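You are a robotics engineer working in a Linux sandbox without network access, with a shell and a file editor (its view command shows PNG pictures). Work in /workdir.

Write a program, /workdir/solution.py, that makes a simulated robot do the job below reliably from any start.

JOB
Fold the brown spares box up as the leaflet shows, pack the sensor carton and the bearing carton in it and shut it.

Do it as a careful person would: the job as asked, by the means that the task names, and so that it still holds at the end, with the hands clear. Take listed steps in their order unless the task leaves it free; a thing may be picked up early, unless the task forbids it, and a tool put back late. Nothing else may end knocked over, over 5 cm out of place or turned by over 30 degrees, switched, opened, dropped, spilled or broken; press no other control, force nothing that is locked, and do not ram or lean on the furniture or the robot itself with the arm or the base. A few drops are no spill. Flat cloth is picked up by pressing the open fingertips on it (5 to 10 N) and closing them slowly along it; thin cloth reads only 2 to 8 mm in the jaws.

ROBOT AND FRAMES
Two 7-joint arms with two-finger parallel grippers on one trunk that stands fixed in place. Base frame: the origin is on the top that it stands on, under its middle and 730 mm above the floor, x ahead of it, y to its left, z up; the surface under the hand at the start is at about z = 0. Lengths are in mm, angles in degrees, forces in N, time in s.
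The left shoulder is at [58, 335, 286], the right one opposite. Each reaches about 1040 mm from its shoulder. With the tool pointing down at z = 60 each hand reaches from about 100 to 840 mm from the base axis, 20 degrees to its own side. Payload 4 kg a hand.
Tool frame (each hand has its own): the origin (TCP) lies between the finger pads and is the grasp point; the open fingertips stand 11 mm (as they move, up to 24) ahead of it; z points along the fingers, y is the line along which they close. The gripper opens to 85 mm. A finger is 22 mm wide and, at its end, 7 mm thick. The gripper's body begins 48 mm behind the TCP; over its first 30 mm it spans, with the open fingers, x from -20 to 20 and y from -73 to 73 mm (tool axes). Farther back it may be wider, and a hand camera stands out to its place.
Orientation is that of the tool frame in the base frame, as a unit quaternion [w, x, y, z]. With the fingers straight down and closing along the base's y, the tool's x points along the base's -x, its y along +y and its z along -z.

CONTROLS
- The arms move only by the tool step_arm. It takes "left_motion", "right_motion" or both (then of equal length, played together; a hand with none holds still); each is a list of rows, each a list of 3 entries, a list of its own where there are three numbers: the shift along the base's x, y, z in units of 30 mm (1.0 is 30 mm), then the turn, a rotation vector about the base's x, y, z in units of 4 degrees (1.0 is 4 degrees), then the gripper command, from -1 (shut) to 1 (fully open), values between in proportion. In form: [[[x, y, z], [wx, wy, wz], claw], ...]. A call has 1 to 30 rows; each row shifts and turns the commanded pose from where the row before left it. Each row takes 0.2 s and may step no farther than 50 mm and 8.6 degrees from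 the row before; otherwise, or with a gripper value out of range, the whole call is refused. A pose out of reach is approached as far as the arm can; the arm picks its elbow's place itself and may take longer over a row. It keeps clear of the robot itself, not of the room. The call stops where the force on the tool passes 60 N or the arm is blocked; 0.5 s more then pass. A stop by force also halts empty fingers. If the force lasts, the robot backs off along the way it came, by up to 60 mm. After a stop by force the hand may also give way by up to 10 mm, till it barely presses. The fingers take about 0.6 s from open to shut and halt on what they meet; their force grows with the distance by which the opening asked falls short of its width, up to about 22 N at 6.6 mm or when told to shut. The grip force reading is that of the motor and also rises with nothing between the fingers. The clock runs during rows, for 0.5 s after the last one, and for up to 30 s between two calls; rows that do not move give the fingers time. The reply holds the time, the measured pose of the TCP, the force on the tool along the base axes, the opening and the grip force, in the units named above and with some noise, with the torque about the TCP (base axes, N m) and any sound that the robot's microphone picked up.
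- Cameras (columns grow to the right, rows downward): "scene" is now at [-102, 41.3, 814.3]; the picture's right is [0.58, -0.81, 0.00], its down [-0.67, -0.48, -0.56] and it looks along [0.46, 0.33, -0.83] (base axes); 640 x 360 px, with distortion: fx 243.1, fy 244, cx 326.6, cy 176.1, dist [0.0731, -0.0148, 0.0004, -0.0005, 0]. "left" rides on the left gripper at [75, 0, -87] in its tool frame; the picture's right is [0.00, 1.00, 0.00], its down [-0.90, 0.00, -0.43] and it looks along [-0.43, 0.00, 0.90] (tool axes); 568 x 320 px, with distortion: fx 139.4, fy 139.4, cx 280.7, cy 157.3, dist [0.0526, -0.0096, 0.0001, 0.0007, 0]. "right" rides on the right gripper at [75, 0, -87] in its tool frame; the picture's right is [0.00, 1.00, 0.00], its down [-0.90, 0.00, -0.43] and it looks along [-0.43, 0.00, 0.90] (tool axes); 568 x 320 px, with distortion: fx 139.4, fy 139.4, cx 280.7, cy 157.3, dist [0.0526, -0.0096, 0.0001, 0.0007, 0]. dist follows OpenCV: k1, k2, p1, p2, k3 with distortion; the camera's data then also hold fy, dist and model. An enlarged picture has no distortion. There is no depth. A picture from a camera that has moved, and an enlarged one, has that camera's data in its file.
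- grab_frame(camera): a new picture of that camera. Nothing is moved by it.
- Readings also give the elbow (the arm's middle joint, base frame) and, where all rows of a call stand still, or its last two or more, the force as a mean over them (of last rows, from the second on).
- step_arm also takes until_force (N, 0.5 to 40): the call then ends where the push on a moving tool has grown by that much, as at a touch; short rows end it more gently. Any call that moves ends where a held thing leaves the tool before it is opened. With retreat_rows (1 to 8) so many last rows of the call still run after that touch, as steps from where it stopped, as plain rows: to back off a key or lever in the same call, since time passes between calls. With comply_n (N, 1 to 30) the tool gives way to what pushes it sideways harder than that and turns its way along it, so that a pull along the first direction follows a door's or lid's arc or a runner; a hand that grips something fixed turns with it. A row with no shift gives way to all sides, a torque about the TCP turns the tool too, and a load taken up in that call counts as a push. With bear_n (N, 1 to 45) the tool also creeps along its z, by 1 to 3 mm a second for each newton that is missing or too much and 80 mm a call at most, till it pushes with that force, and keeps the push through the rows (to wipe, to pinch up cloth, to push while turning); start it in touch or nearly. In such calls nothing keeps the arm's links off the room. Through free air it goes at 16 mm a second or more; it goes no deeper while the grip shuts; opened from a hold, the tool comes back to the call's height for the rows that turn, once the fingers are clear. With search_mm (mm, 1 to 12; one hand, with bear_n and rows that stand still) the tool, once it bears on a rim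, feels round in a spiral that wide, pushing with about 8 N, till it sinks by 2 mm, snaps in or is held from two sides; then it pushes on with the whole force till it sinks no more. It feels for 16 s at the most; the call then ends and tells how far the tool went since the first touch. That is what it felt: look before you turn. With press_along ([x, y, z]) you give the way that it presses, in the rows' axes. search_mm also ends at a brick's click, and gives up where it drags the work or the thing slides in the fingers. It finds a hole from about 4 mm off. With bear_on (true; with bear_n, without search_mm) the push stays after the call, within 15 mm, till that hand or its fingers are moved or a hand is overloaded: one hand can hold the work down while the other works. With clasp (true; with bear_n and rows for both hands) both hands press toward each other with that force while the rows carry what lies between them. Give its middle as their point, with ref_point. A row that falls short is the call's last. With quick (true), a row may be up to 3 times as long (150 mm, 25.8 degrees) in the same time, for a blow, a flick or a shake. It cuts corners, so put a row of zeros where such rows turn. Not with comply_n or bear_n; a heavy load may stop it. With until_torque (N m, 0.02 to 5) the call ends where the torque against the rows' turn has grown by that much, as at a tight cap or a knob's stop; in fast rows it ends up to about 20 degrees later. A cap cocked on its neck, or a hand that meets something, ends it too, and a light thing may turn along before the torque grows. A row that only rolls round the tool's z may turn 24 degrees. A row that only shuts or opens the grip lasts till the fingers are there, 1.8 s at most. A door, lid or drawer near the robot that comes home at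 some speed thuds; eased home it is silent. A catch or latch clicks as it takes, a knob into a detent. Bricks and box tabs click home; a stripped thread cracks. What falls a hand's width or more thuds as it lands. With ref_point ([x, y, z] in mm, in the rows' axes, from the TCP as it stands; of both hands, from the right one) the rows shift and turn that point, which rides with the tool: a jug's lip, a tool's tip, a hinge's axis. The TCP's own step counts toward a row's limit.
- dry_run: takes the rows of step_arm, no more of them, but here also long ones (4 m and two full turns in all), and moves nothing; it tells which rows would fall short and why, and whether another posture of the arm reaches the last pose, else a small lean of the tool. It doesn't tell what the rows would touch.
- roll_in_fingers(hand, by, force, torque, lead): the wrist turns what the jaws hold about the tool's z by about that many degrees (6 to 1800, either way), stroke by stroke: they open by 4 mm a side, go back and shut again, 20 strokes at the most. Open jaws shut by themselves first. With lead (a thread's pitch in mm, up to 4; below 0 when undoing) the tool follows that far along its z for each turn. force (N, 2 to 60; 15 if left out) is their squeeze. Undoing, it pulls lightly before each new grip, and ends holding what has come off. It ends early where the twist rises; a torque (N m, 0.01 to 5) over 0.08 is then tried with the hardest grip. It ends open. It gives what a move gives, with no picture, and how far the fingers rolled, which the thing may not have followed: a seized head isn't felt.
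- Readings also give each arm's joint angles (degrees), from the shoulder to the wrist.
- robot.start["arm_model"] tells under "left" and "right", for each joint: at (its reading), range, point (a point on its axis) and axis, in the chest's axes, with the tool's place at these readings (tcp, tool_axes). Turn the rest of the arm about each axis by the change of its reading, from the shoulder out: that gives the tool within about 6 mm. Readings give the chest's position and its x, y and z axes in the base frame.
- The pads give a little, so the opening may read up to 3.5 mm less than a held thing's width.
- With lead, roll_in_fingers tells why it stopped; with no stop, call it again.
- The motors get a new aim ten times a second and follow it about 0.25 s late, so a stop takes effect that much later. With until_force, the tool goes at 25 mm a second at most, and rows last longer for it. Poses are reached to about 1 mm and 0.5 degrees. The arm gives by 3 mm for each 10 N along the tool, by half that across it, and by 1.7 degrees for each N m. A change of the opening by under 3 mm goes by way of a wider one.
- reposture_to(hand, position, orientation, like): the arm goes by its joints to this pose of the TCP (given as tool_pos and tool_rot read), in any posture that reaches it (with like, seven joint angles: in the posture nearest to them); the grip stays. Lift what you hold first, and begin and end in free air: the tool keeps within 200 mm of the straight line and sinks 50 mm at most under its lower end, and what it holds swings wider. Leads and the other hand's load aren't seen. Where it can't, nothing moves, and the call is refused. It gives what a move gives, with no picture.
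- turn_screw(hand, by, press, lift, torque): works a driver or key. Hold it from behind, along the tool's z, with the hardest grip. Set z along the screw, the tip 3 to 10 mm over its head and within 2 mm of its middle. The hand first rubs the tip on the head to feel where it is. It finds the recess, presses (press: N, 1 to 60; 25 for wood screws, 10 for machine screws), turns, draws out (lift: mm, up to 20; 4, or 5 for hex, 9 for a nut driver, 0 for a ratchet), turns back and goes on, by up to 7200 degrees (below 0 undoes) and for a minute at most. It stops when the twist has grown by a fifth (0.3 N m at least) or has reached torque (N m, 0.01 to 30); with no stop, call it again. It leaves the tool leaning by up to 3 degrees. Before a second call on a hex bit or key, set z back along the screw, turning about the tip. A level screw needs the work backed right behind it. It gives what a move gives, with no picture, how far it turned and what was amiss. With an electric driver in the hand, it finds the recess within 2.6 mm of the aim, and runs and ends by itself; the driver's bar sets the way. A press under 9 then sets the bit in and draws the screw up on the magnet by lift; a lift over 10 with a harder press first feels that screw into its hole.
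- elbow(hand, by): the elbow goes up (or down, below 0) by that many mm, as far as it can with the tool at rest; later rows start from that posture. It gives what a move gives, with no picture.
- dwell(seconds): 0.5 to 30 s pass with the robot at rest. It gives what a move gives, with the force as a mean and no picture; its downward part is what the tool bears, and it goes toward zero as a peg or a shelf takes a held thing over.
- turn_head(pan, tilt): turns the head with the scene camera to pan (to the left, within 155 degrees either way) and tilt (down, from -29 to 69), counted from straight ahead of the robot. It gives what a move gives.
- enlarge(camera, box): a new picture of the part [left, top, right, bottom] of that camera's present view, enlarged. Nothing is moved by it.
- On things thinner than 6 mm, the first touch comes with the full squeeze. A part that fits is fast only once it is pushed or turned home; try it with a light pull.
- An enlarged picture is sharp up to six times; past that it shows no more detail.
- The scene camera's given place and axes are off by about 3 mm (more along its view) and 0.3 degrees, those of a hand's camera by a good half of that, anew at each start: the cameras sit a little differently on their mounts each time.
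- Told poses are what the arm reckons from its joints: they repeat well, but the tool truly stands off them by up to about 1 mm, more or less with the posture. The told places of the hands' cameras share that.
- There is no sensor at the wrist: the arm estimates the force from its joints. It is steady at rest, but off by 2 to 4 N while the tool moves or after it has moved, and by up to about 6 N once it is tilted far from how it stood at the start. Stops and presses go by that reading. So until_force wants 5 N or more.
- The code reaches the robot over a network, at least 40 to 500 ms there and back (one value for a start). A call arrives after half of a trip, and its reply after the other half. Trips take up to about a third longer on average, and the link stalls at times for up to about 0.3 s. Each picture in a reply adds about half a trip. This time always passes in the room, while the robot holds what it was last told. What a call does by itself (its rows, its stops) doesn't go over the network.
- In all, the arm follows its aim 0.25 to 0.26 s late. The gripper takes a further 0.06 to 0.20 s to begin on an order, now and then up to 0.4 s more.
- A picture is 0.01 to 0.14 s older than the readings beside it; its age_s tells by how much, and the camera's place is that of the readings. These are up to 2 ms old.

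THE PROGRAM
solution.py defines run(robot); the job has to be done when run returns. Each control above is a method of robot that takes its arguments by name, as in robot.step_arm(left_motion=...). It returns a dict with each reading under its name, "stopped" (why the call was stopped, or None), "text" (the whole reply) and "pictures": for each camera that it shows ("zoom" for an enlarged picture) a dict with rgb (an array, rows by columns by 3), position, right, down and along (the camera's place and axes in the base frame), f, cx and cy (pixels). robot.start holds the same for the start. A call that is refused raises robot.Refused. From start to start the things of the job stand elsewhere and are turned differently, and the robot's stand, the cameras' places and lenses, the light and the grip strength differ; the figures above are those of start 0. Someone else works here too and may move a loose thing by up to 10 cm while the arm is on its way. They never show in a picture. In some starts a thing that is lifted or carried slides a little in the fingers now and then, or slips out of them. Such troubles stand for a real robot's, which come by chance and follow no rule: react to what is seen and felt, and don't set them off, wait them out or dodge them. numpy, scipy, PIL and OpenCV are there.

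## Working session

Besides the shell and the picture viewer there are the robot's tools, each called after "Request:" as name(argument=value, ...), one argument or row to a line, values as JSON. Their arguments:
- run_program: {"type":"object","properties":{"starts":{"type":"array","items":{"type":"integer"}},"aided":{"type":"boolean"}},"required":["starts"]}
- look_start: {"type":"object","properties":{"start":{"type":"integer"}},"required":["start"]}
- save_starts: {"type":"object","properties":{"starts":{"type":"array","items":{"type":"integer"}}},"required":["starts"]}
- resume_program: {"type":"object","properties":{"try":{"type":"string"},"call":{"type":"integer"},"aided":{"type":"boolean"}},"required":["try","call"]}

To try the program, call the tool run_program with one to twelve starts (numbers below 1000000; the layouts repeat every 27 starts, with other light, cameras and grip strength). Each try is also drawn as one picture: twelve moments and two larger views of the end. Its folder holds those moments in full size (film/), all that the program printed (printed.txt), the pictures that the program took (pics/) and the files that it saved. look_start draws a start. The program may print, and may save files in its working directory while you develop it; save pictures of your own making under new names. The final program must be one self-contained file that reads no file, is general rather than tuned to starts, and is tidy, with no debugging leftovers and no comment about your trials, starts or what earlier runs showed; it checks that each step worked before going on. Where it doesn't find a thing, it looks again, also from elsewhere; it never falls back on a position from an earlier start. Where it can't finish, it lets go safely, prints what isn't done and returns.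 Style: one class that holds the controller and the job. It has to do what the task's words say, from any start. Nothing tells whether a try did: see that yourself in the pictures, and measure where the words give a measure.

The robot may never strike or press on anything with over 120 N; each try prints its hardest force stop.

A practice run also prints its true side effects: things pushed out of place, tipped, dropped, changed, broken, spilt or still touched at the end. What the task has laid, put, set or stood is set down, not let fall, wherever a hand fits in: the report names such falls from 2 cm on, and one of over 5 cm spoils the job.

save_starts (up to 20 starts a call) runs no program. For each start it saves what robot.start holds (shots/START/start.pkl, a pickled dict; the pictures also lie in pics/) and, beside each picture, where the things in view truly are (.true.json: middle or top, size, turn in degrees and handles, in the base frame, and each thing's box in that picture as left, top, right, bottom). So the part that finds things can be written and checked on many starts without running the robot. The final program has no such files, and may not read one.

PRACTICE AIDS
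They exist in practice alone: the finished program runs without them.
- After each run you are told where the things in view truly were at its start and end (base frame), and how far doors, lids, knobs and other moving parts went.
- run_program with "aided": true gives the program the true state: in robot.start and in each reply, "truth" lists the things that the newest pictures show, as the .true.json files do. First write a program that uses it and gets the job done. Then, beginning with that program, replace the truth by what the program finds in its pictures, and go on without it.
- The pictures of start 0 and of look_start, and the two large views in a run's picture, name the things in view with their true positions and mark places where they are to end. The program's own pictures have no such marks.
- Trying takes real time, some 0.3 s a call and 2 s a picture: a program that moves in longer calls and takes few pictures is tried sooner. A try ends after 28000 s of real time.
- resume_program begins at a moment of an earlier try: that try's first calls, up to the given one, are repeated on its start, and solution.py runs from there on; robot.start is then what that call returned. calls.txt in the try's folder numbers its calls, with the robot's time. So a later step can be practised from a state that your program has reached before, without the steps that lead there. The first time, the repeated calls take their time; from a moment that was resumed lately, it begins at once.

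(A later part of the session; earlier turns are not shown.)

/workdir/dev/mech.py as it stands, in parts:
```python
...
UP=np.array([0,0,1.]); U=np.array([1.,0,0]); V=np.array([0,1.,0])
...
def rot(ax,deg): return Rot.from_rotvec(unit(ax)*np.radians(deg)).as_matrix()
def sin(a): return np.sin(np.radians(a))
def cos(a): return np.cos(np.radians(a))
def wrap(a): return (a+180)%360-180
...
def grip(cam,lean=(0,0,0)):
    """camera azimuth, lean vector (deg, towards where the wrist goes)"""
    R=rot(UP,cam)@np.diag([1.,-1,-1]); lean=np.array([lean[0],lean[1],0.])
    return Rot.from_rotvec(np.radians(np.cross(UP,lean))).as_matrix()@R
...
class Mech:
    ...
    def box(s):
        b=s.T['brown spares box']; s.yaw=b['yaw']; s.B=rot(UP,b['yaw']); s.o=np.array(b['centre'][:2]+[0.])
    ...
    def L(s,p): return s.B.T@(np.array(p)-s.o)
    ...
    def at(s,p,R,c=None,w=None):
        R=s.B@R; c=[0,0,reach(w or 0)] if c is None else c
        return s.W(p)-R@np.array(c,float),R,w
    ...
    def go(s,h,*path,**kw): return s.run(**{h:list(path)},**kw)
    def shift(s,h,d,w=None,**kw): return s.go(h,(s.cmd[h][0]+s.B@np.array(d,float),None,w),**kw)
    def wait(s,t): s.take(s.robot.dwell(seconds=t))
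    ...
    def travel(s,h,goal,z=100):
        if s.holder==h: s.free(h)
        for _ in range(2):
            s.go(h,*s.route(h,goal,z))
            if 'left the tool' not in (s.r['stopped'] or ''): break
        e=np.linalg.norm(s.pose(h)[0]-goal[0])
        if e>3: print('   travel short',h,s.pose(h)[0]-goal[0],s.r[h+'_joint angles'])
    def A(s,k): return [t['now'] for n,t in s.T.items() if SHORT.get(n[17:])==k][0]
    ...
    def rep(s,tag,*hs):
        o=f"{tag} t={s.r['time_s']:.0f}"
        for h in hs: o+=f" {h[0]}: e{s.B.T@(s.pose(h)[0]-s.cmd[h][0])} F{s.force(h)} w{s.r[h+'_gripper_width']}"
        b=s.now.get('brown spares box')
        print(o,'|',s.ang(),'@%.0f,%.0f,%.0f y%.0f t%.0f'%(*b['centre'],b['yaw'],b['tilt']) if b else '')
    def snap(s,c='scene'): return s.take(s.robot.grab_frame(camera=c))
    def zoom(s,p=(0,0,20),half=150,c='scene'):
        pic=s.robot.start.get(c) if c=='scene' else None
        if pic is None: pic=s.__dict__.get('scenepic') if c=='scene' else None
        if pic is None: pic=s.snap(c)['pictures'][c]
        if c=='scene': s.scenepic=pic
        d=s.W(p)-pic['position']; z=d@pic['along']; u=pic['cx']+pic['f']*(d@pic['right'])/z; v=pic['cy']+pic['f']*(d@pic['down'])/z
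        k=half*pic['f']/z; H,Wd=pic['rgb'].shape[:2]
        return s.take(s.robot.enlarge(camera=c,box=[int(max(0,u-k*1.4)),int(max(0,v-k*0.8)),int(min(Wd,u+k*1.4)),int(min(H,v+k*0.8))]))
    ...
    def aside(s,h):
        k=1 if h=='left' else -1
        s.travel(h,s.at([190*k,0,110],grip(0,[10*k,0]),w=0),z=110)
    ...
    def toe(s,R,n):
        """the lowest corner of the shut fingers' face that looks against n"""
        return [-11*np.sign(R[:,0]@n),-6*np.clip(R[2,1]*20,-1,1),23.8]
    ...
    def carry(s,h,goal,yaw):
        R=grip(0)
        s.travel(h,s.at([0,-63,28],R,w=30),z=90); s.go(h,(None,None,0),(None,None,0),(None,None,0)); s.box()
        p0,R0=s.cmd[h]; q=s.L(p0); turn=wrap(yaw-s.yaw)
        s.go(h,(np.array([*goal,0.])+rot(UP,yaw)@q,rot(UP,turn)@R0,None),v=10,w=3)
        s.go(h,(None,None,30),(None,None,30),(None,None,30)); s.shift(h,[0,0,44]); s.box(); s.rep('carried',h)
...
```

```bash
cd /workdir; ls; ls dev; ls runs | tail -5
```

```text
dev
pics
runs
shots
solution.py
start0
base.py
geo.py
mech.py
tail.py
vis.py
020_start11
021_start11
022_start11
023_start11
024_start11
```

```bash
cd /workdir; cat dev/mech.py; echo ------; cat dev/tail.py
```

```text
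import numpy as np, json, cv2
from scipy.spatial.transform import Rotation as Rot
np.set_printoptions(precision=1,suppress=True,linewidth=200)
UP=np.array([0,0,1.]); U=np.array([1.,0,0]); V=np.array([0,1.,0])
HANDS=('left','right'); FOOT={'left':np.array([60,330.]),'right':np.array([60,-330.])}
def q2R(q): return Rot.from_quat([q[1],q[2],q[3],q[0]]).as_matrix()
def unit(v): v=np.array(v,float); return v/np.linalg.norm(v)
def rot(ax,deg): return Rot.from_rotvec(unit(ax)*np.radians(deg)).as_matrix()
def sin(a): return np.sin(np.radians(a))
def cos(a): return np.cos(np.radians(a))
def wrap(a): return (a+180)%360-180
def azim(v): return np.degrees(np.arctan2(v[1],v[0]))
def grip(cam,lean=(0,0,0)):
    """camera azimuth, lean vector (deg, towards where the wrist goes)"""
    R=rot(UP,cam)@np.diag([1.,-1,-1]); lean=np.array([lean[0],lean[1],0.])
    return Rot.from_rotvec(np.radians(np.cross(UP,lean))).as_matrix()@R
def split(R):
    b=-R[:,2]; h=np.hypot(b[0],b[1]); lean=np.array([b[0],b[1],0])/max(h,1e-9)*np.degrees(np.arctan2(h,b[2]))
    return azim((Rot.from_rotvec(-np.radians(np.cross(UP,lean))).as_matrix()@R)[:,0]),lean
def reach(w): return np.sqrt(57.5**2-(w/2-5.5)**2)-33.3
SHORT={'right side':'RS','left side':'LS','right front ear':'RFE','left front ear':'LFE','right back ear':'RBE','left back ear':'LBE','front wall':'FW','wall top':'WT','inner wall':'IW','back wall':'BW','lid':'LID','right lid wing':'RW','left lid wing':'LW','lid flap':'FL'}
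class Mech:
    def __init__(s,robot):
        s.robot=robot; s.r=robot.start
        s.w={h:float(np.clip(s.r[h+'_gripper_width'],0,85)) for h in HANDS}
        for h in HANDS:
            if s.w[h]<2: s.w[h]=0
        s.cmd={h:s.pose(h) for h in HANDS}; s.T={}; s.take(s.r); s.box(); s.holder=None
    def take(s,r):
        if 'left_tool_pos' in r: s.r=r
        s.now={t['name']:t for t in r.get('truth',[])}; s.T.update(s.now); return r
    def pose(s,h): return np.array(s.r[h+'_tool_pos']),q2R(s.r[h+'_tool_rot'])
    def box(s):
        b=s.T['brown spares box']; s.yaw=b['yaw']; s.B=rot(UP,b['yaw']); s.o=np.array(b['centre'][:2]+[0.])
    def W(s,p): return s.o+s.B@np.array(p,float)
    def L(s,p): return s.B.T@(np.array(p)-s.o)
    def force(s,h): return s.B.T@np.array(s.r[h+'_force'])
    def at(s,p,R,c=None,w=None):
        R=s.B@R; c=[0,0,reach(w or 0)] if c is None else c
        return s.W(p)-R@np.array(c,float),R,w
    def tip(s,h,c):
        p,R=s.pose(h); return s.L(p+R@np.array(c,float))
    def rows(s,h,path,v,w):
        p0,R0=s.cmd[h]; out=[]
        for p,R,g in path:
            R=R0 if R is None else R; p=p0 if p is None else np.array(p,float)
            if g is not None: s.w[h]=g
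            d=p-p0; rv=Rot.from_matrix(R@R0.T).as_rotvec(degrees=True)
            n=int(max(1,np.ceil(np.linalg.norm(d)/v),np.ceil(np.linalg.norm(rv)/w)))
            out+=[[list(d/n/30),list(rv/n/4),float(s.w[h]/42.5-1)]]*n; p0,R0=p,R
        s.cmd[h]=(p0,R0); return out
    def run(s,v=45,w=8.3,left=None,right=None,**kw):
        rs={h:s.rows(h,p,v,w) for h,p in(('left',left),('right',right)) if p}
        n=max(map(len,rs.values()))
        for h in rs: rs[h]+=[[[0,0,0],[0,0,0],float(s.w[h]/42.5-1)]]*(n-len(rs[h]))
        for i in range(0,n,30):
            s.take(s.robot.step_arm(**{h+'_motion':rs[h][i:i+30] for h in rs},**kw))
            extra=[l for l in s.r['text'].split('\n') if not l.startswith(('left_','right_','chest','head pan','time_s','left joints','right joints','stopped in','stops so'))]
            if extra: print('   >>',[e[:200] for e in extra])
            if 'out of reach' in s.r['text']: raise RuntimeError('reach')
            if s.r['stopped']:
                if 'as much as was asked' not in s.r['stopped']: print('   stop:',s.r['stopped'][:150])
                for h in rs: s.cmd[h]=s.pose(h)
                break
        return s.r
    def go(s,h,*path,**kw): return s.run(**{h:list(path)},**kw)
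    def shift(s,h,d,w=None,**kw): return s.go(h,(s.cmd[h][0]+s.B@np.array(d,float),None,w),**kw)
    def wait(s,t): s.take(s.robot.dwell(seconds=t))
    def route(s,h,goal,z):
        """up to TCP height z, across, and down to the goal"""
        p0,R0=s.cmd[h]; p1,R1,w=goal
        a,b=np.array([*p0[:2],max(p0[2],z)]),np.array([*p1[:2],max(p1[2],z)])
        (c0,l0),(c1,l1)=split(R0),split(R1)
        f0,f1=azim(p0[:2]-FOOT[h]),azim(p1[:2]-FOOT[h])
        c0,c1=f0+wrap(c0-f0),f1+wrap(c1-f1)
        n=int(max(1,np.ceil(np.linalg.norm(b-a)/44),np.ceil(np.hypot(c1-c0,np.linalg.norm(l1-l0))/8.1)))
        return ([(a,R0,None)] if a[2]>p0[2] else [])+[(a+(b-a)*t,grip(c0+(c1-c0)*t,l0+(l1-l0)*t),w) for t in np.arange(1,n+1)/n]+([goal] if b[2]>p1[2] else [])
    def free(s,h):
        """off the work, and the aim taken from the reading again"""
        s.cmd[h]=s.pose(h); s.shift(h,[0,0,44]); s.cmd[h]=s.pose(h)
        if s.holder==h: s.holder=None
    def travel(s,h,goal,z=100):
        if s.holder==h: s.free(h)
        for _ in range(2):
            s.go(h,*s.route(h,goal,z))
            if 'left the tool' not in (s.r['stopped'] or ''): break
        e=np.linalg.norm(s.pose(h)[0]-goal[0])
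        if e>3: print('   travel short',h,s.pose(h)[0]-goal[0],s.r[h+'_joint angles'])
    def A(s,k): return [t['now'] for n,t in s.T.items() if SHORT.get(n[17:])==k][0]
    def ang(s): return ' '.join(f"{k}={s.now['brown spares box '+n]['now']:.0f}" for n,k in SHORT.items() if abs(s.now.get('brown spares box '+n,{'now':0})['now'])>1.5)
    def rep(s,tag,*hs):
        o=f"{tag} t={s.r['time_s']:.0f}"
        for h in hs: o+=f" {h[0]}: e{s.B.T@(s.pose(h)[0]-s.cmd[h][0])} F{s.force(h)} w{s.r[h+'_gripper_width']}"
        b=s.now.get('brown spares box')
        print(o,'|',s.ang(),'@%.0f,%.0f,%.0f y%.0f t%.0f'%(*b['centre'],b['yaw'],b['tilt']) if b else '')
    def snap(s,c='scene'): return s.take(s.robot.grab_frame(camera=c))
    def zoom(s,p=(0,0,20),half=150,c='scene'):
        pic=s.robot.start.get(c) if c=='scene' else None
        if pic is None: pic=s.__dict__.get('scenepic') if c=='scene' else None
        if pic is None: pic=s.snap(c)['pictures'][c]
        if c=='scene': s.scenepic=pic
        d=s.W(p)-pic['position']; z=d@pic['along']; u=pic['cx']+pic['f']*(d@pic['right'])/z; v=pic['cy']+pic['f']*(d@pic['down'])/z
        k=half*pic['f']/z; H,Wd=pic['rgb'].shape[:2]
        return s.take(s.robot.enlarge(camera=c,box=[int(max(0,u-k*1.4)),int(max(0,v-k*0.8)),int(min(Wd,u+k*1.4)),int(min(H,v+k*0.8))]))
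    def bear(s,h,n,rows=3):
        s.take(s.robot.step_arm(**{h+'_motion':[[[0,0,0],[0,0,0],float(s.w[h]/42.5-1)]]*rows},bear_n=n,bear_on=True,press_along=[0,0,-1])); s.cmd[h]=s.pose(h)
        if s.r['stopped']: print('   bear:',s.r['stopped'][:100])
    # ---------------------------------------------------------------- steps
    def aside(s,h):
        k=1 if h=='left' else -1
        s.travel(h,s.at([190*k,0,110],grip(0,[10*k,0]),w=0),z=110)
    def hold(s,h,u,v,lean=None,cam=0,n=28):
        k=1 if h=='left' else -1
        R=grip(cam,[20*k,0] if lean is None else lean)
        s.travel(h,s.at([u,v,12],R,w=0)); s.bear(h,n); s.holder=h; s.box()
    def drag(s,h,p,goal,yaw,cam):
        R=grip(cam)
        s.travel(h,s.at([*p,8],R,w=85))
        s.bear(h,8)
        p0,R0=s.pose(h); turn=wrap(yaw-s.yaw); q=s.L(p0); o0=s.o; o1=np.array([*goal,0.])
        path=[(o0+(o1-o0)*t+rot(UP,s.yaw+turn*t)@q,rot(UP,turn*t)@R0,None) for t in np.linspace(0,1,9)[1:]]
        s.go(h,*path,v=12,w=4,bear_n=8,press_along=[0,0,-1]); s.cmd[h]=s.pose(h); s.rep('dragged',h)
        s.shift(h,[0,0,30]); s.box()
    def bite(s,h,H,n,L,cam,tilt,top=35):
        """first lift of a flat panel by its edge"""
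        R=grip(cam,tilt); c=s.toe(R,n); H=np.array([*H,0.])
        for k in range(4):
            s.travel(h,s.at(H+n*(L+9)+UP*8,R,c,0),z=100 if k==0 else 0)
            s.go(h,s.at(H+n*(L+8)-UP*1.2,R,c),s.at(H+n*(L+2)-UP*1.2,R,c),s.at(H+n*(L-7-k)-UP*1.2,R,c),v=4)
            t=s.tip(h,c); edge=(t-H)@n+1.5; f0=s.force(h)@n
            P=lambda a:s.at(H+n*(edge-L+L*cos(a)-8.5-k+a/12)+UP*(L*sin(a)-1.2),R,c)
            s.go(h,*[P(a) for a in list(np.arange(0,20,1.5))+list(np.arange(20,top+1,3))],v=5)
            f=s.force(h)@n; s.rep(f'  bite edge {edge-L:.1f} z {t[2]:.1f} f0 {f0:.1f} f {f:.1f}')
            if f>3.5: s.wait(1)
            s.shift(h,n*(L+10-L*cos(top)),v=15)
            if f>3.5: return edge-L
        raise RuntimeError('no bite')
    def toe(s,R,n):
        """the lowest corner of the shut fingers' face that looks against n"""
        return [-11*np.sign(R[:,0]@n),-6*np.clip(R[2,1]*20,-1,1),23.8]
    def fold(s,h,H,n,L,cam,end,lean=20,hold=5,tilt=np.zeros(3)):
        H=np.array([*H,0.])+n*s.bite(h,H,n,L,cam,tilt)+UP*1.5
        c=s.toe(grip(cam,tilt),n)
        e=lambda a:n*cos(a)+UP*sin(a)
        def P(a):
            ph=np.interp(a,[25,80],[0,lean]); d=np.interp(a,[12,45,90,110,140],[L*sin(12),L*sin(12),L/3,L/3,9])
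            return s.at(H+L*e(a)+1.5*e(a-90)-d*e(max(a,90-ph))-n*np.interp(a,[12,60],[3.5,0]),rot(np.cross(UP,n),ph)@grip(cam,tilt),c)
        s.go(h,s.at(H+n*(L+8)-UP*1.2,grip(cam,tilt),c),v=12)
        s.go(h,*[P(a) for a in list(np.arange(12,40,4))+list(np.linspace(40,135,14))],v=8)
        s.go(h,*[P(a) for a in range(142,end+1,7)],v=3)
        s.wait(hold); s.rep('  held',h)
        s.go(h,*[P(a) for a in np.linspace(end,105,5)],(P(105)[0]+s.B@(n*35+UP*10),None,None),v=15); s.rep('  set')
    def nudge(s,h,k,to,v=0):
        """push a standing side outwards (to<90) or inwards"""
        d=1 if to>90 else -1; R=grip(0,[5*k*d,0]); c=[-11*k*d,0,23.8]
        P=lambda a:s.at([k*(86.3+34*cos(a)+1.5*d),v,35],R,c,0)
        s.travel(h,P(90-d*28),z=85); s.go(h,P(to),P(to),v=4); s.rep('  nudge',h); s.go(h,P(90-d*28),v=10)
    def ear(s,h,k,m,z=8,end=140,lean=None):
        """k: +1 right, -1 left; m: -1 front, +1 back"""
        out=U*k; fw=V*m; R=grip(0,(out+fw)*7 if lean is None else lean)
        H=out*86.3+fw*63+UP*z
        def P(a):
            e=fw*cos(a)-out*sin(a); nrm=out*cos(a)+fw*sin(a)
            return s.at(H+e*30+nrm*(1.5+8*abs(nrm@fw)+10*abs(nrm@out)),R,w=0)
        s.travel(h,P(-65),z=85)
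        s.go(h,*[P(a) for a in range(-50,end+1,10)],v=10); s.rep('  swept',h); s.wait(4)
        s.go(h,*[P(a) for a in range(end,59,-20)],(P(60)[0]+UP*55,None,None),v=15); s.rep('  set')
    def jaw(s,u,v,z,lean,w):
        """the inner finger's tip at (u,v,z), wrist leaning to the front"""
        R=grip(0,[0,-lean]); return s.at([u,v,z],R,[0,np.sign(R[1,1])*w/2,reach(w)],w)
    def front(s,h,u=10):
        s.travel(h,s.jaw(u,-182,25,33,50))
        s.go(h,s.jaw(u,-182,-22,33,50),s.jaw(u,-158,-22,33,50),v=15); s.rep('  under',h)
        for p in[[(-152,5,33,50),(-140,22,33,50)],[(-117,45,36,50)],[(-92,64,42,50),(-68,74,48,50)],[(-45,72,48,50),(-32,58,38,47)],[(-28,42,22,44)],[(-34,26,8,35)],[(-45,18,0,23)],[(-58,18,0,10)]]:
            s.go(h,*[s.jaw(u,*q) for q in p],v=8,w=3); s.rep(f'  {p[-1]}',h)
    def carry(s,h,goal,yaw):
        R=grip(0)
        s.travel(h,s.at([0,-63,28],R,w=30),z=90); s.go(h,(None,None,0),(None,None,0),(None,None,0)); s.box()
        p0,R0=s.cmd[h]; q=s.L(p0); turn=wrap(yaw-s.yaw)
        s.go(h,(np.array([*goal,0.])+rot(UP,yaw)@q,rot(UP,turn)@R0,None),v=10,w=3)
        s.go(h,(None,None,30),(None,None,30),(None,None,30)); s.shift(h,[0,0,44]); s.box(); s.rep('carried',h)
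    def raise_lid(s,h,u=0):
        R=grip(90); c=[-11,0,23.8]
        s.travel(h,s.at([u,250,8],R,c,0),z=100)
        s.go(h,s.at([u,249,-1.2],R,c),s.at([u,234,-1.2],R,c),v=4); s.rep('  touch',h)
        P=lambda a,d=7:s.at([u,66.5+(173-d)*cos(a),-1.2+(173-d)*sin(a)-a/8],R,c)
        for A in(np.arange(0,10,.7),np.arange(10,30,2),np.arange(30,60,3),np.arange(60,91,3)):
            s.go(h,*[P(a) for a in A],v=10); s.rep(f'  {A[-1]}',h)
        s.wait(4); s.shift(h,[0,100,0],v=20); s.rep('  off',h)
------
def run(robot):
    s=Mech(robot); s.snap(); s.box(); s.holder='left'
    s.hold('left',0,-15,lean=[15,-15]); s.rep('held','left')
    s.raise_lid('right')
    s.aside('right'); s.zoom((0,50,60),200)
```

```bash
cd /workdir; cat dev/geo.py; echo -----; cat dev/vis.py
```

```text
"""offline clearance model (dev only)"""
import numpy as np
from scipy.spatial import cKDTree
from scipy.optimize import brentq
from mech import *
def boxpts(x,y,z,st=4):
    g=[np.linspace(a,b,max(2,int(abs(b-a)/st)+1)) for a,b in(x,y,z)]
    P=np.stack(np.meshgrid(*g,indexing='ij'),-1); m=np.zeros(P.shape[:3],bool); m[[0,-1]]=1; m[:,[0,-1]]=1; m[:,:,[0,-1]]=1
    return P[m]
def bar(a,b,r,x):
    a,b=np.array(a,float),np.array(b,float); t=np.linspace(0,1,int(np.linalg.norm(b-a)/3)+2)[:,None]; c=a+(b-a)*t
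    ring=np.array([[cos(k),sin(k)] for k in range(0,360,45)])*r; yz=(c[:,None]+ring).reshape(-1,2)
    return np.vstack([np.c_[np.full(len(yz),xx),yz] for xx in np.linspace(-x,x,5)])
def cyl(r,z0,z1): return np.array([[r*cos(a),r*sin(a),z] for a in range(0,360,8) for z in np.arange(z0,z1,5)])
def hand(w):
    R=reach(w); q=brentq(lambda q:13.2+55*np.cos(q)-37.5*np.sin(q)-w/2-24.6,-.3,1)
    d=(30.6+31.5*np.cos(q)+3.8*np.sin(q),-84+31.5*np.sin(q)-3.8*np.cos(q)); f=(w/2+24.6,R-36)
    one={'pad':boxpts((-11,11),(w/2,w/2+7),(R-37.5,R),2.5),'shell':np.vstack([bar((w/2+7,R-9),(w/2+9,R-36),5,11),bar((w/2+9,R-40),f,6,13)]),
         'link':np.vstack([bar(f,d,7,9),bar((13,-78),(w/2+7,R-44),6,19.5)])}
    H={k:np.vstack([v,v*[1,-1,1]]) for k,v in one.items()}
    H['body']=np.vstack([boxpts((-20,20),(-37,37),(-78,-48)),cyl(38,-140,-78),cyl(47,-350,-140)])
    H['cam']=np.vstack([boxpts((65,100),(-18,18),(-120,-85)),boxpts((40,85),(-45,45),(-185,-150),8)]); H['box']=boxpts((-58,-35),(-20,20),(-122,-80))
    return H
def place(pose): p,R,w=pose; return {k:v@R.T+p for k,v in hand(w or 0).items()}
def tipat(p,R,c=None,w=0): c=[0,0,reach(w)] if c is None else c; return np.array(p,float)-R@np.array(c,float),R,w
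def panels(a):
    g=lambda k:a.get(k,0); out={'base':boxpts((-86.5,86.5),(-66.5,66.5),(0,3),3)}
    def ch(T,piv,ax,ang):
        M=np.eye(4); M[:3,:3]=rot(ax,ang); piv=np.array(piv,float); M[:3,3]=piv-M[:3,:3]@piv; return T@M
    def put(n,T,x,y): out[n]=boxpts(x,y,(0,3),3)@T[:3,:3].T+T[:3,3]
    I=np.eye(4)
    for k,n in((1,'R'),(-1,'L')):
        S=ch(I,[86.3*k,0,1.5],-V*k,g(n+'S')); put(n+'S',S,(86.3*k,134.3*k),(-63,63))
        for m,e in((-1,'FE'),(1,'BE')): put(n+e,ch(S,[0,63*m,1.5],U*m,g(n+e)),(89.5*k,132*k),(63*m,118*m))
    F=ch(I,[0,-66.5,1.5],-U,g('FW')); put('FW',F,(-87,87),(-66.5,-114.5)); F=ch(F,[0,-114.5,1.5],-U,g('WT')); put('WT',F,(-84,84),(-114.5,-121))
    put('IW',ch(F,[0,-121,1.5],-U,g('IW')),(-82,82),(-121,-168))
    B=ch(I,[0,66.5,1.5],U,g('BW')); put('BW',B,(-87,87),(66.5,113.5)); B=ch(B,[0,113.5,1.5],U,g('LID')); put('LID',B,(-82,82),(113.5,238))
    put('FL',ch(B,[0,238,1.5],U,g('FL')),(-74,74),(238,277))
    for k,n in((1,'RW'),(-1,'LW')): put(n,ch(B,[82*k,0,1.5],-V*k,g(n)),(82*k,122*k),(135,228))
    return out
def gaps(A,B,lim=12,skip=()):
    o=[]
    for kb,b in B.items():
        t=cKDTree(b)
        for ka,a in A.items():
            if (ka,kb) in skip: continue
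            d=t.query(a,distance_upper_bound=lim)[0].min()
            if d<lim: o.append((round(d),ka,kb))
    return ' '.join(f'{a}-{b}:{d}' for d,a,b in sorted(o))
TRAY=dict(RS=90,LS=90,RFE=90,LFE=90,FW=90,WT=90,IW=90,RBE=85,LBE=85)
-----
import cv2,json,glob,numpy as np
def load(f):
    c=json.load(open(f[:-4]+'.json')); c['rgb']=cv2.imread(f)[:,:,::-1]; return c
def project(c,P):
    d=np.asarray(P,float)-np.array(c['position'])
    z=d@np.array(c['along']); x=d@np.array(c['right'])/z; y=d@np.array(c['down'])/z
    if c.get('dist') is not None:
        k1,k2,p1,p2,k3=c['dist']; r2=x*x+y*y; f=1+k1*r2+k2*r2*r2+k3*r2**3
        x,y=x*f+2*p1*x*y+p2*(r2+2*x*x),y*f+p1*(r2+2*y*y)+2*p2*x*y
    return np.stack([c['f']*x+c['cx'],c.get('fy',c['f'])*y+c['cy']],-1)
def grid(fs,out,n=3,size=(640,360)):
    im=[cv2.resize(cv2.imread(x),size,interpolation=cv2.INTER_AREA) for x in fs]
    for m,x in zip(im,fs): cv2.putText(m,x.split('/')[-1][:-4],(4,14),0,0.5,(0,255,255),1)
    while len(im)%n: im.append(im[0]*0)
    cv2.imwrite(out,np.vstack([np.hstack(im[i:i+n]) for i in range(0,len(im),n)]))
```

```bash
cd /workdir; ls runs/023_start11 runs/023_start11/pics runs/023_start11/film; tail -30 runs/023_start11/printed.txt; ls pics | head -40; tail -8 runs/023_start11/calls.txt
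```

```text
runs/023_start11:
calls.txt
film
film.png
pics
printed.txt
solution.py

runs/023_start11/film:
00_194s.png
01_205s.png
02_220s.png
03_232s.png
04_245s.png
05_258s.png
06_291s.png
07_308s.png
08_324s.png
09_343s.png
10_380s.png
11_380s.png

runs/023_start11/pics:
162_scene.json
162_scene.png
247_scene.json
247_scene.png
248_zoom.json
248_zoom.png
press 49 t=211 l: e[-0.6 -0.7  1.6] F[-1.4  0.3  3.6] w0.0 | RS=90 LS=90 RBE=-45 LBE=-41 FW=90 WT=79 IW=100 @373,283,1 y83 t0
   >> ['heard: click, click']
press 46 t=212 l: e[-0.6 -0.7  4.2] F[-1.1  2.6  9.7] w0.0 | RS=90 LS=90 RBE=-45 LBE=-41 FW=89 WT=81 IW=98 @373,283,1 y83 t0
press 43 t=213 l: e[-0.6 -0.7  7.1] F[-1.1  4.6 16.6] w0.0 | RS=90 LS=90 RBE=-45 LBE=-41 FW=89 WT=81 IW=98 @373,283,1 y83 t0
press 40 t=214 l: e[-0.6 -0.5  9.4] F[-1.3  6.1 22.5] w0.0 | RS=90 LS=90 RBE=-45 LBE=-41 FW=89 WT=86 IW=94 @373,283,1 y83 t0
off t=215 l: e[-0.1 -0.7 -0.8] F[-1.  -1.1 -0.4] w0.0 | RS=90 LS=90 RBE=-45 LBE=-41 FW=89 WT=86 IW=93 @373,283,1 y83 t0
carried t=225 l: e[-0.6  0.1 -0.3] F[1.2 2.3 0.1] w30.4 | RS=90 LS=90 RBE=-44 LBE=-41 FW=89 WT=86 IW=93 @400,244,2 y92 t0
held t=230 r: e[0. 0. 0.] F[-4.1  5.3 16.3] w0.0 | RS=90 LS=90 RBE=-44 LBE=-41 FW=89 WT=86 IW=93 @401,245,2 y92 t0
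  swept t=237 l: e[-0.3  0.  -0. ] F[-0.3  0.3  2.9] w0.0 | RS=90 LS=90 RBE=151 LBE=-41 FW=89 WT=86 IW=93 @402,246,1 y92 t0
  set t=244 | RS=90 LS=90 RBE=87 LBE=-41 FW=89 WT=86 IW=93 @402,247,1 y92 t0
held t=250 r: e[0. 0. 0.] F[-4.2  2.2 20.8] w0.0 | RS=90 LS=90 RBE=87 LBE=-41 FW=89 WT=86 IW=93 @402,247,2 y92 t0
  bite edge 0.5 z -0.5 f0 21.2 f 10.7 t=258 | RS=90 LS=90 RBE=87 LBE=-41 FW=89 WT=86 IW=93 RW=35 @404,246,2 y92 t0
  held t=276 l: e[0.7 0.7 5.3] F[ 3.6 -3.4 14.8] w0.0 | RS=90 LS=90 RBE=87 LBE=-41 FW=89 WT=86 IW=93 RW=172 @404,247,2 y92 t0
  set t=278 | RS=90 LS=90 RBE=87 LBE=-41 FW=89 WT=86 IW=93 RW=101 @404,247,2 y92 t0
held t=284 l: e[0. 0. 0.] F[ 0.7  3.1 24. ] w0.0 | RS=90 LS=90 RBE=87 LBE=-41 FW=89 WT=86 IW=93 RW=101 @404,246,2 y92 t0
  swept t=291 r: e[-0.5 -0.2  0.3] F[1.  1.8 0.3] w0.0 | RS=90 LS=90 RBE=87 LBE=144 FW=89 WT=86 IW=93 RW=101 @404,246,1 y92 t0
  set t=298 | RS=90 LS=90 RBE=87 LBE=83 FW=89 WT=86 IW=93 RW=101 @404,246,1 y92 t0
held t=304 l: e[0. 0. 0.] F[-0.5 -0.1 25.5] w0.0 | RS=90 LS=90 RBE=87 LBE=83 FW=89 WT=86 IW=93 RW=101 @404,247,2 y92 t0
  bite edge 0.8 z 0.0 f0 10.6 f 7.6 t=312 | RS=90 LS=90 RBE=87 LBE=83 FW=89 WT=86 IW=93 RW=101 LW=30 @404,246,2 y92 t0
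  held t=330 r: e[-0.4 -0.8  6.6] F[-5.2  3.1 11.7] w0.0 | RS=90 LS=90 RBE=87 LBE=83 FW=89 WT=86 IW=93 RW=101 LW=172 @404,246,2 y92 t0
  set t=332 | RS=90 LS=90 RBE=87 LBE=83 FW=89 WT=86 IW=93 RW=101 LW=101 @404,246,2 y92 t0
  bite edge 0.5 z 0.0 f0 9.4 f -0.1 t=342 | RS=90 LS=90 RBE=87 LBE=83 FW=89 WT=86 IW=93 RW=101 LW=101 @405,248,2 y93 t0
  bite edge -1.8 z 0.1 f0 8.0 f 1.1 t=351 | RS=90 LS=90 RBE=87 LBE=83 FW=89 WT=86 IW=93 RW=101 LW=101 @407,251,2 y94 t0
  bite edge -4.2 z 0.1 f0 7.3 f 10.5 t=360 | RS=90 LS=90 RBE=87 LBE=83 FW=89 WT=86 IW=93 RW=101 LW=101 FL=27 @408,254,2 y95 t0
  held t=378 r: e[-0.3 -0.5  7.5] F[-0.6  3.  13.2] w0.0 | RS=90 LS=90 RBE=87 LBE=83 FW=89 WT=86 IW=93 RW=101 LW=101 FL=162 @408,254,2 y95 t0
  set t=380 | RS=90 LS=90 RBE=87 LBE=83 FW=89 WT=86 IW=93 RW=101 LW=101 FL=95 @408,254,2 y95 t0
a.png
leaf.png
m0.png
m1.png
m2.png
ortho.png
ortho_raw.png
194 362.9 s step_arm
195 363.9 s step_arm
196 368.9 s step_arm
197 371.9 s step_arm
198 377.6 s dwell
199 380.0 s step_arm
200 380.1 s grab_frame
201 380.3 s enlarge
```

View /workdir/start0/pics/000_scene.png

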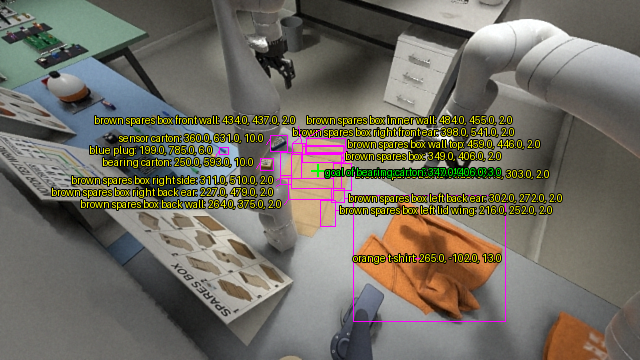

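View /workdir/pics/leaf.png

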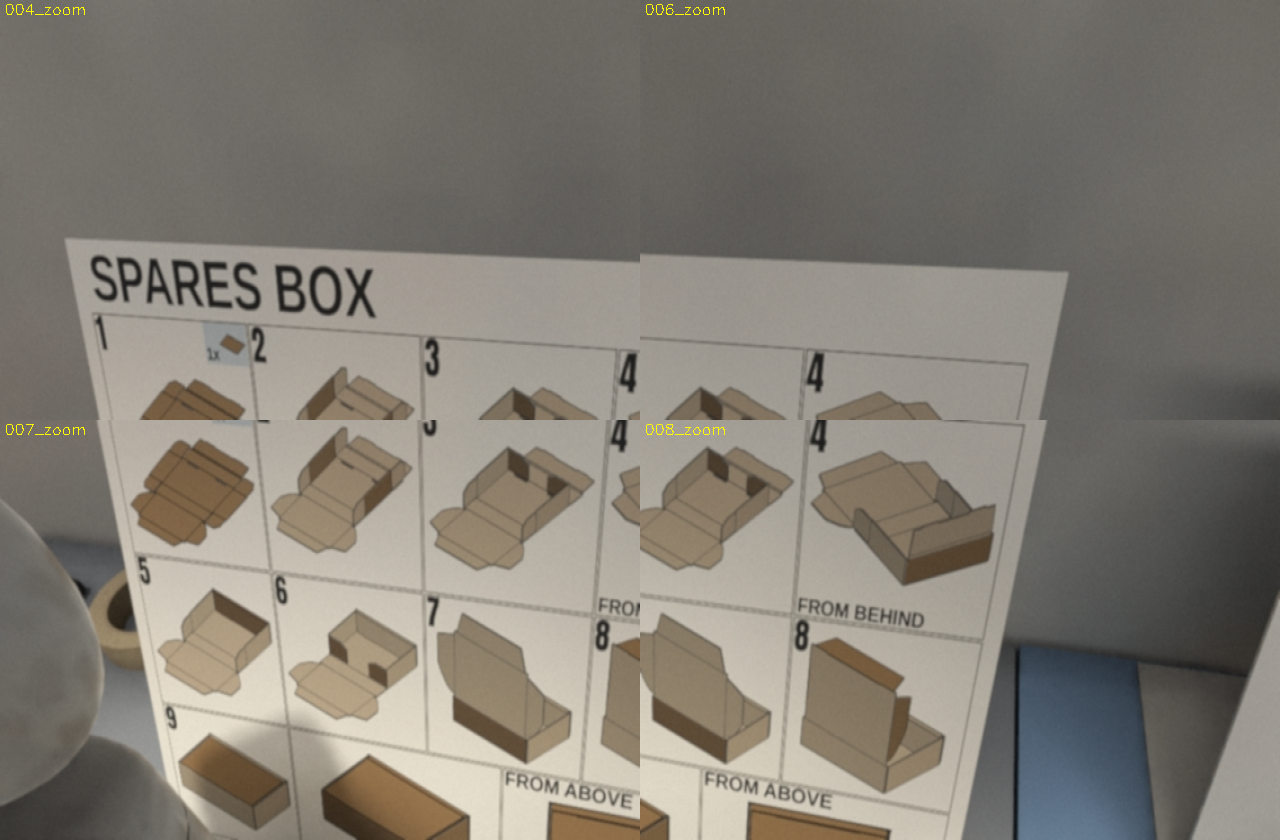

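View /workdir/runs/023_start11/pics/248_zoom.png

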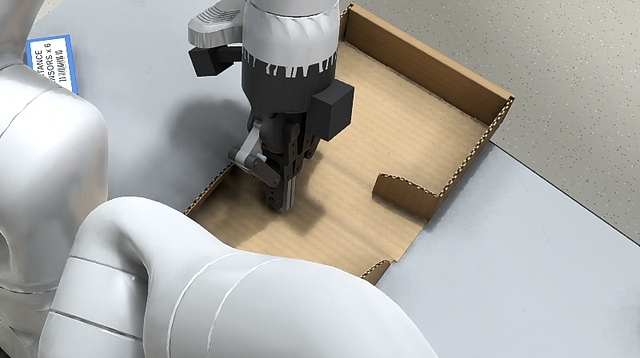

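```bash
cd /workdir; python - <<'E'
import re
s=open('dev/mech.py').read()
i=s.index("    def carry(s,h,goal,yaw):")
s=s[:i]+'''    def pinch(s,h,u=0,lean=(0,0)):
        R=grip(0,lean)
        s.travel(h,s.at([u,-63,28],R,w=30),z=90); s.go(h,(None,None,0),(None,None,0),(None,None,0)); s.box()
    def slide(s,h,goal,yaw):
        p0,R0=s.cmd[h]; q=s.L(p0); turn=wrap(yaw-s.yaw)
        s.go(h,(np.array([*goal,0.])+rot(UP,yaw)@q,rot(UP,turn)@R0,None),v=10,w=3); s.box(); s.rep('slid',h)
    def unpinch(s,h):
        s.go(h,(None,None,30),(None,None,30),(None,None,30)); s.shift(h,[0,0,44]); s.box(); s.rep('let go',h)
    def raise_lid(s,h,u=-45,lean=(-15,0)):
        R=grip(90,lean); c=s.toe(R,V)
        s.travel(h,s.at([u,250,8],R,c,0),z=100)
        s.go(h,s.at([u,249,-1.2],R,c),s.at([u,234,-1.2],R,c),v=4); s.rep('  touch',h)
        P=lambda a,d=7:s.at([u,66.5+(173-d)*cos(a),-1.2+(173-d)*sin(a)-a/8],R,c)
        for A in(np.arange(0,10,.7),np.arange(10,30,2),np.arange(30,60,3),np.arange(60,91,3)):
            s.go(h,*[P(a) for a in A],v=10); s.rep(f'  {A[-1]}',h)
        s.wait(4); s.rep('  held',h); s.shift(h,[0,100,0],v=20); s.rep('  off',h)
'''
open('dev/mech.py','w').write(s)
E
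cat > dev/tail.py <<'E'
def run(robot):
    s=Mech(robot); s.snap(); s.box(); s.holder='left'
    s.aside('right')
    s.pinch('left',20,(10,0)); s.slide('left',(370,260),105)
    s.raise_lid('right')
    s.zoom((0,50,60),200)
E
cat dev/mech.py dev/tail.py > solution.py
```

```text
(no output)
```

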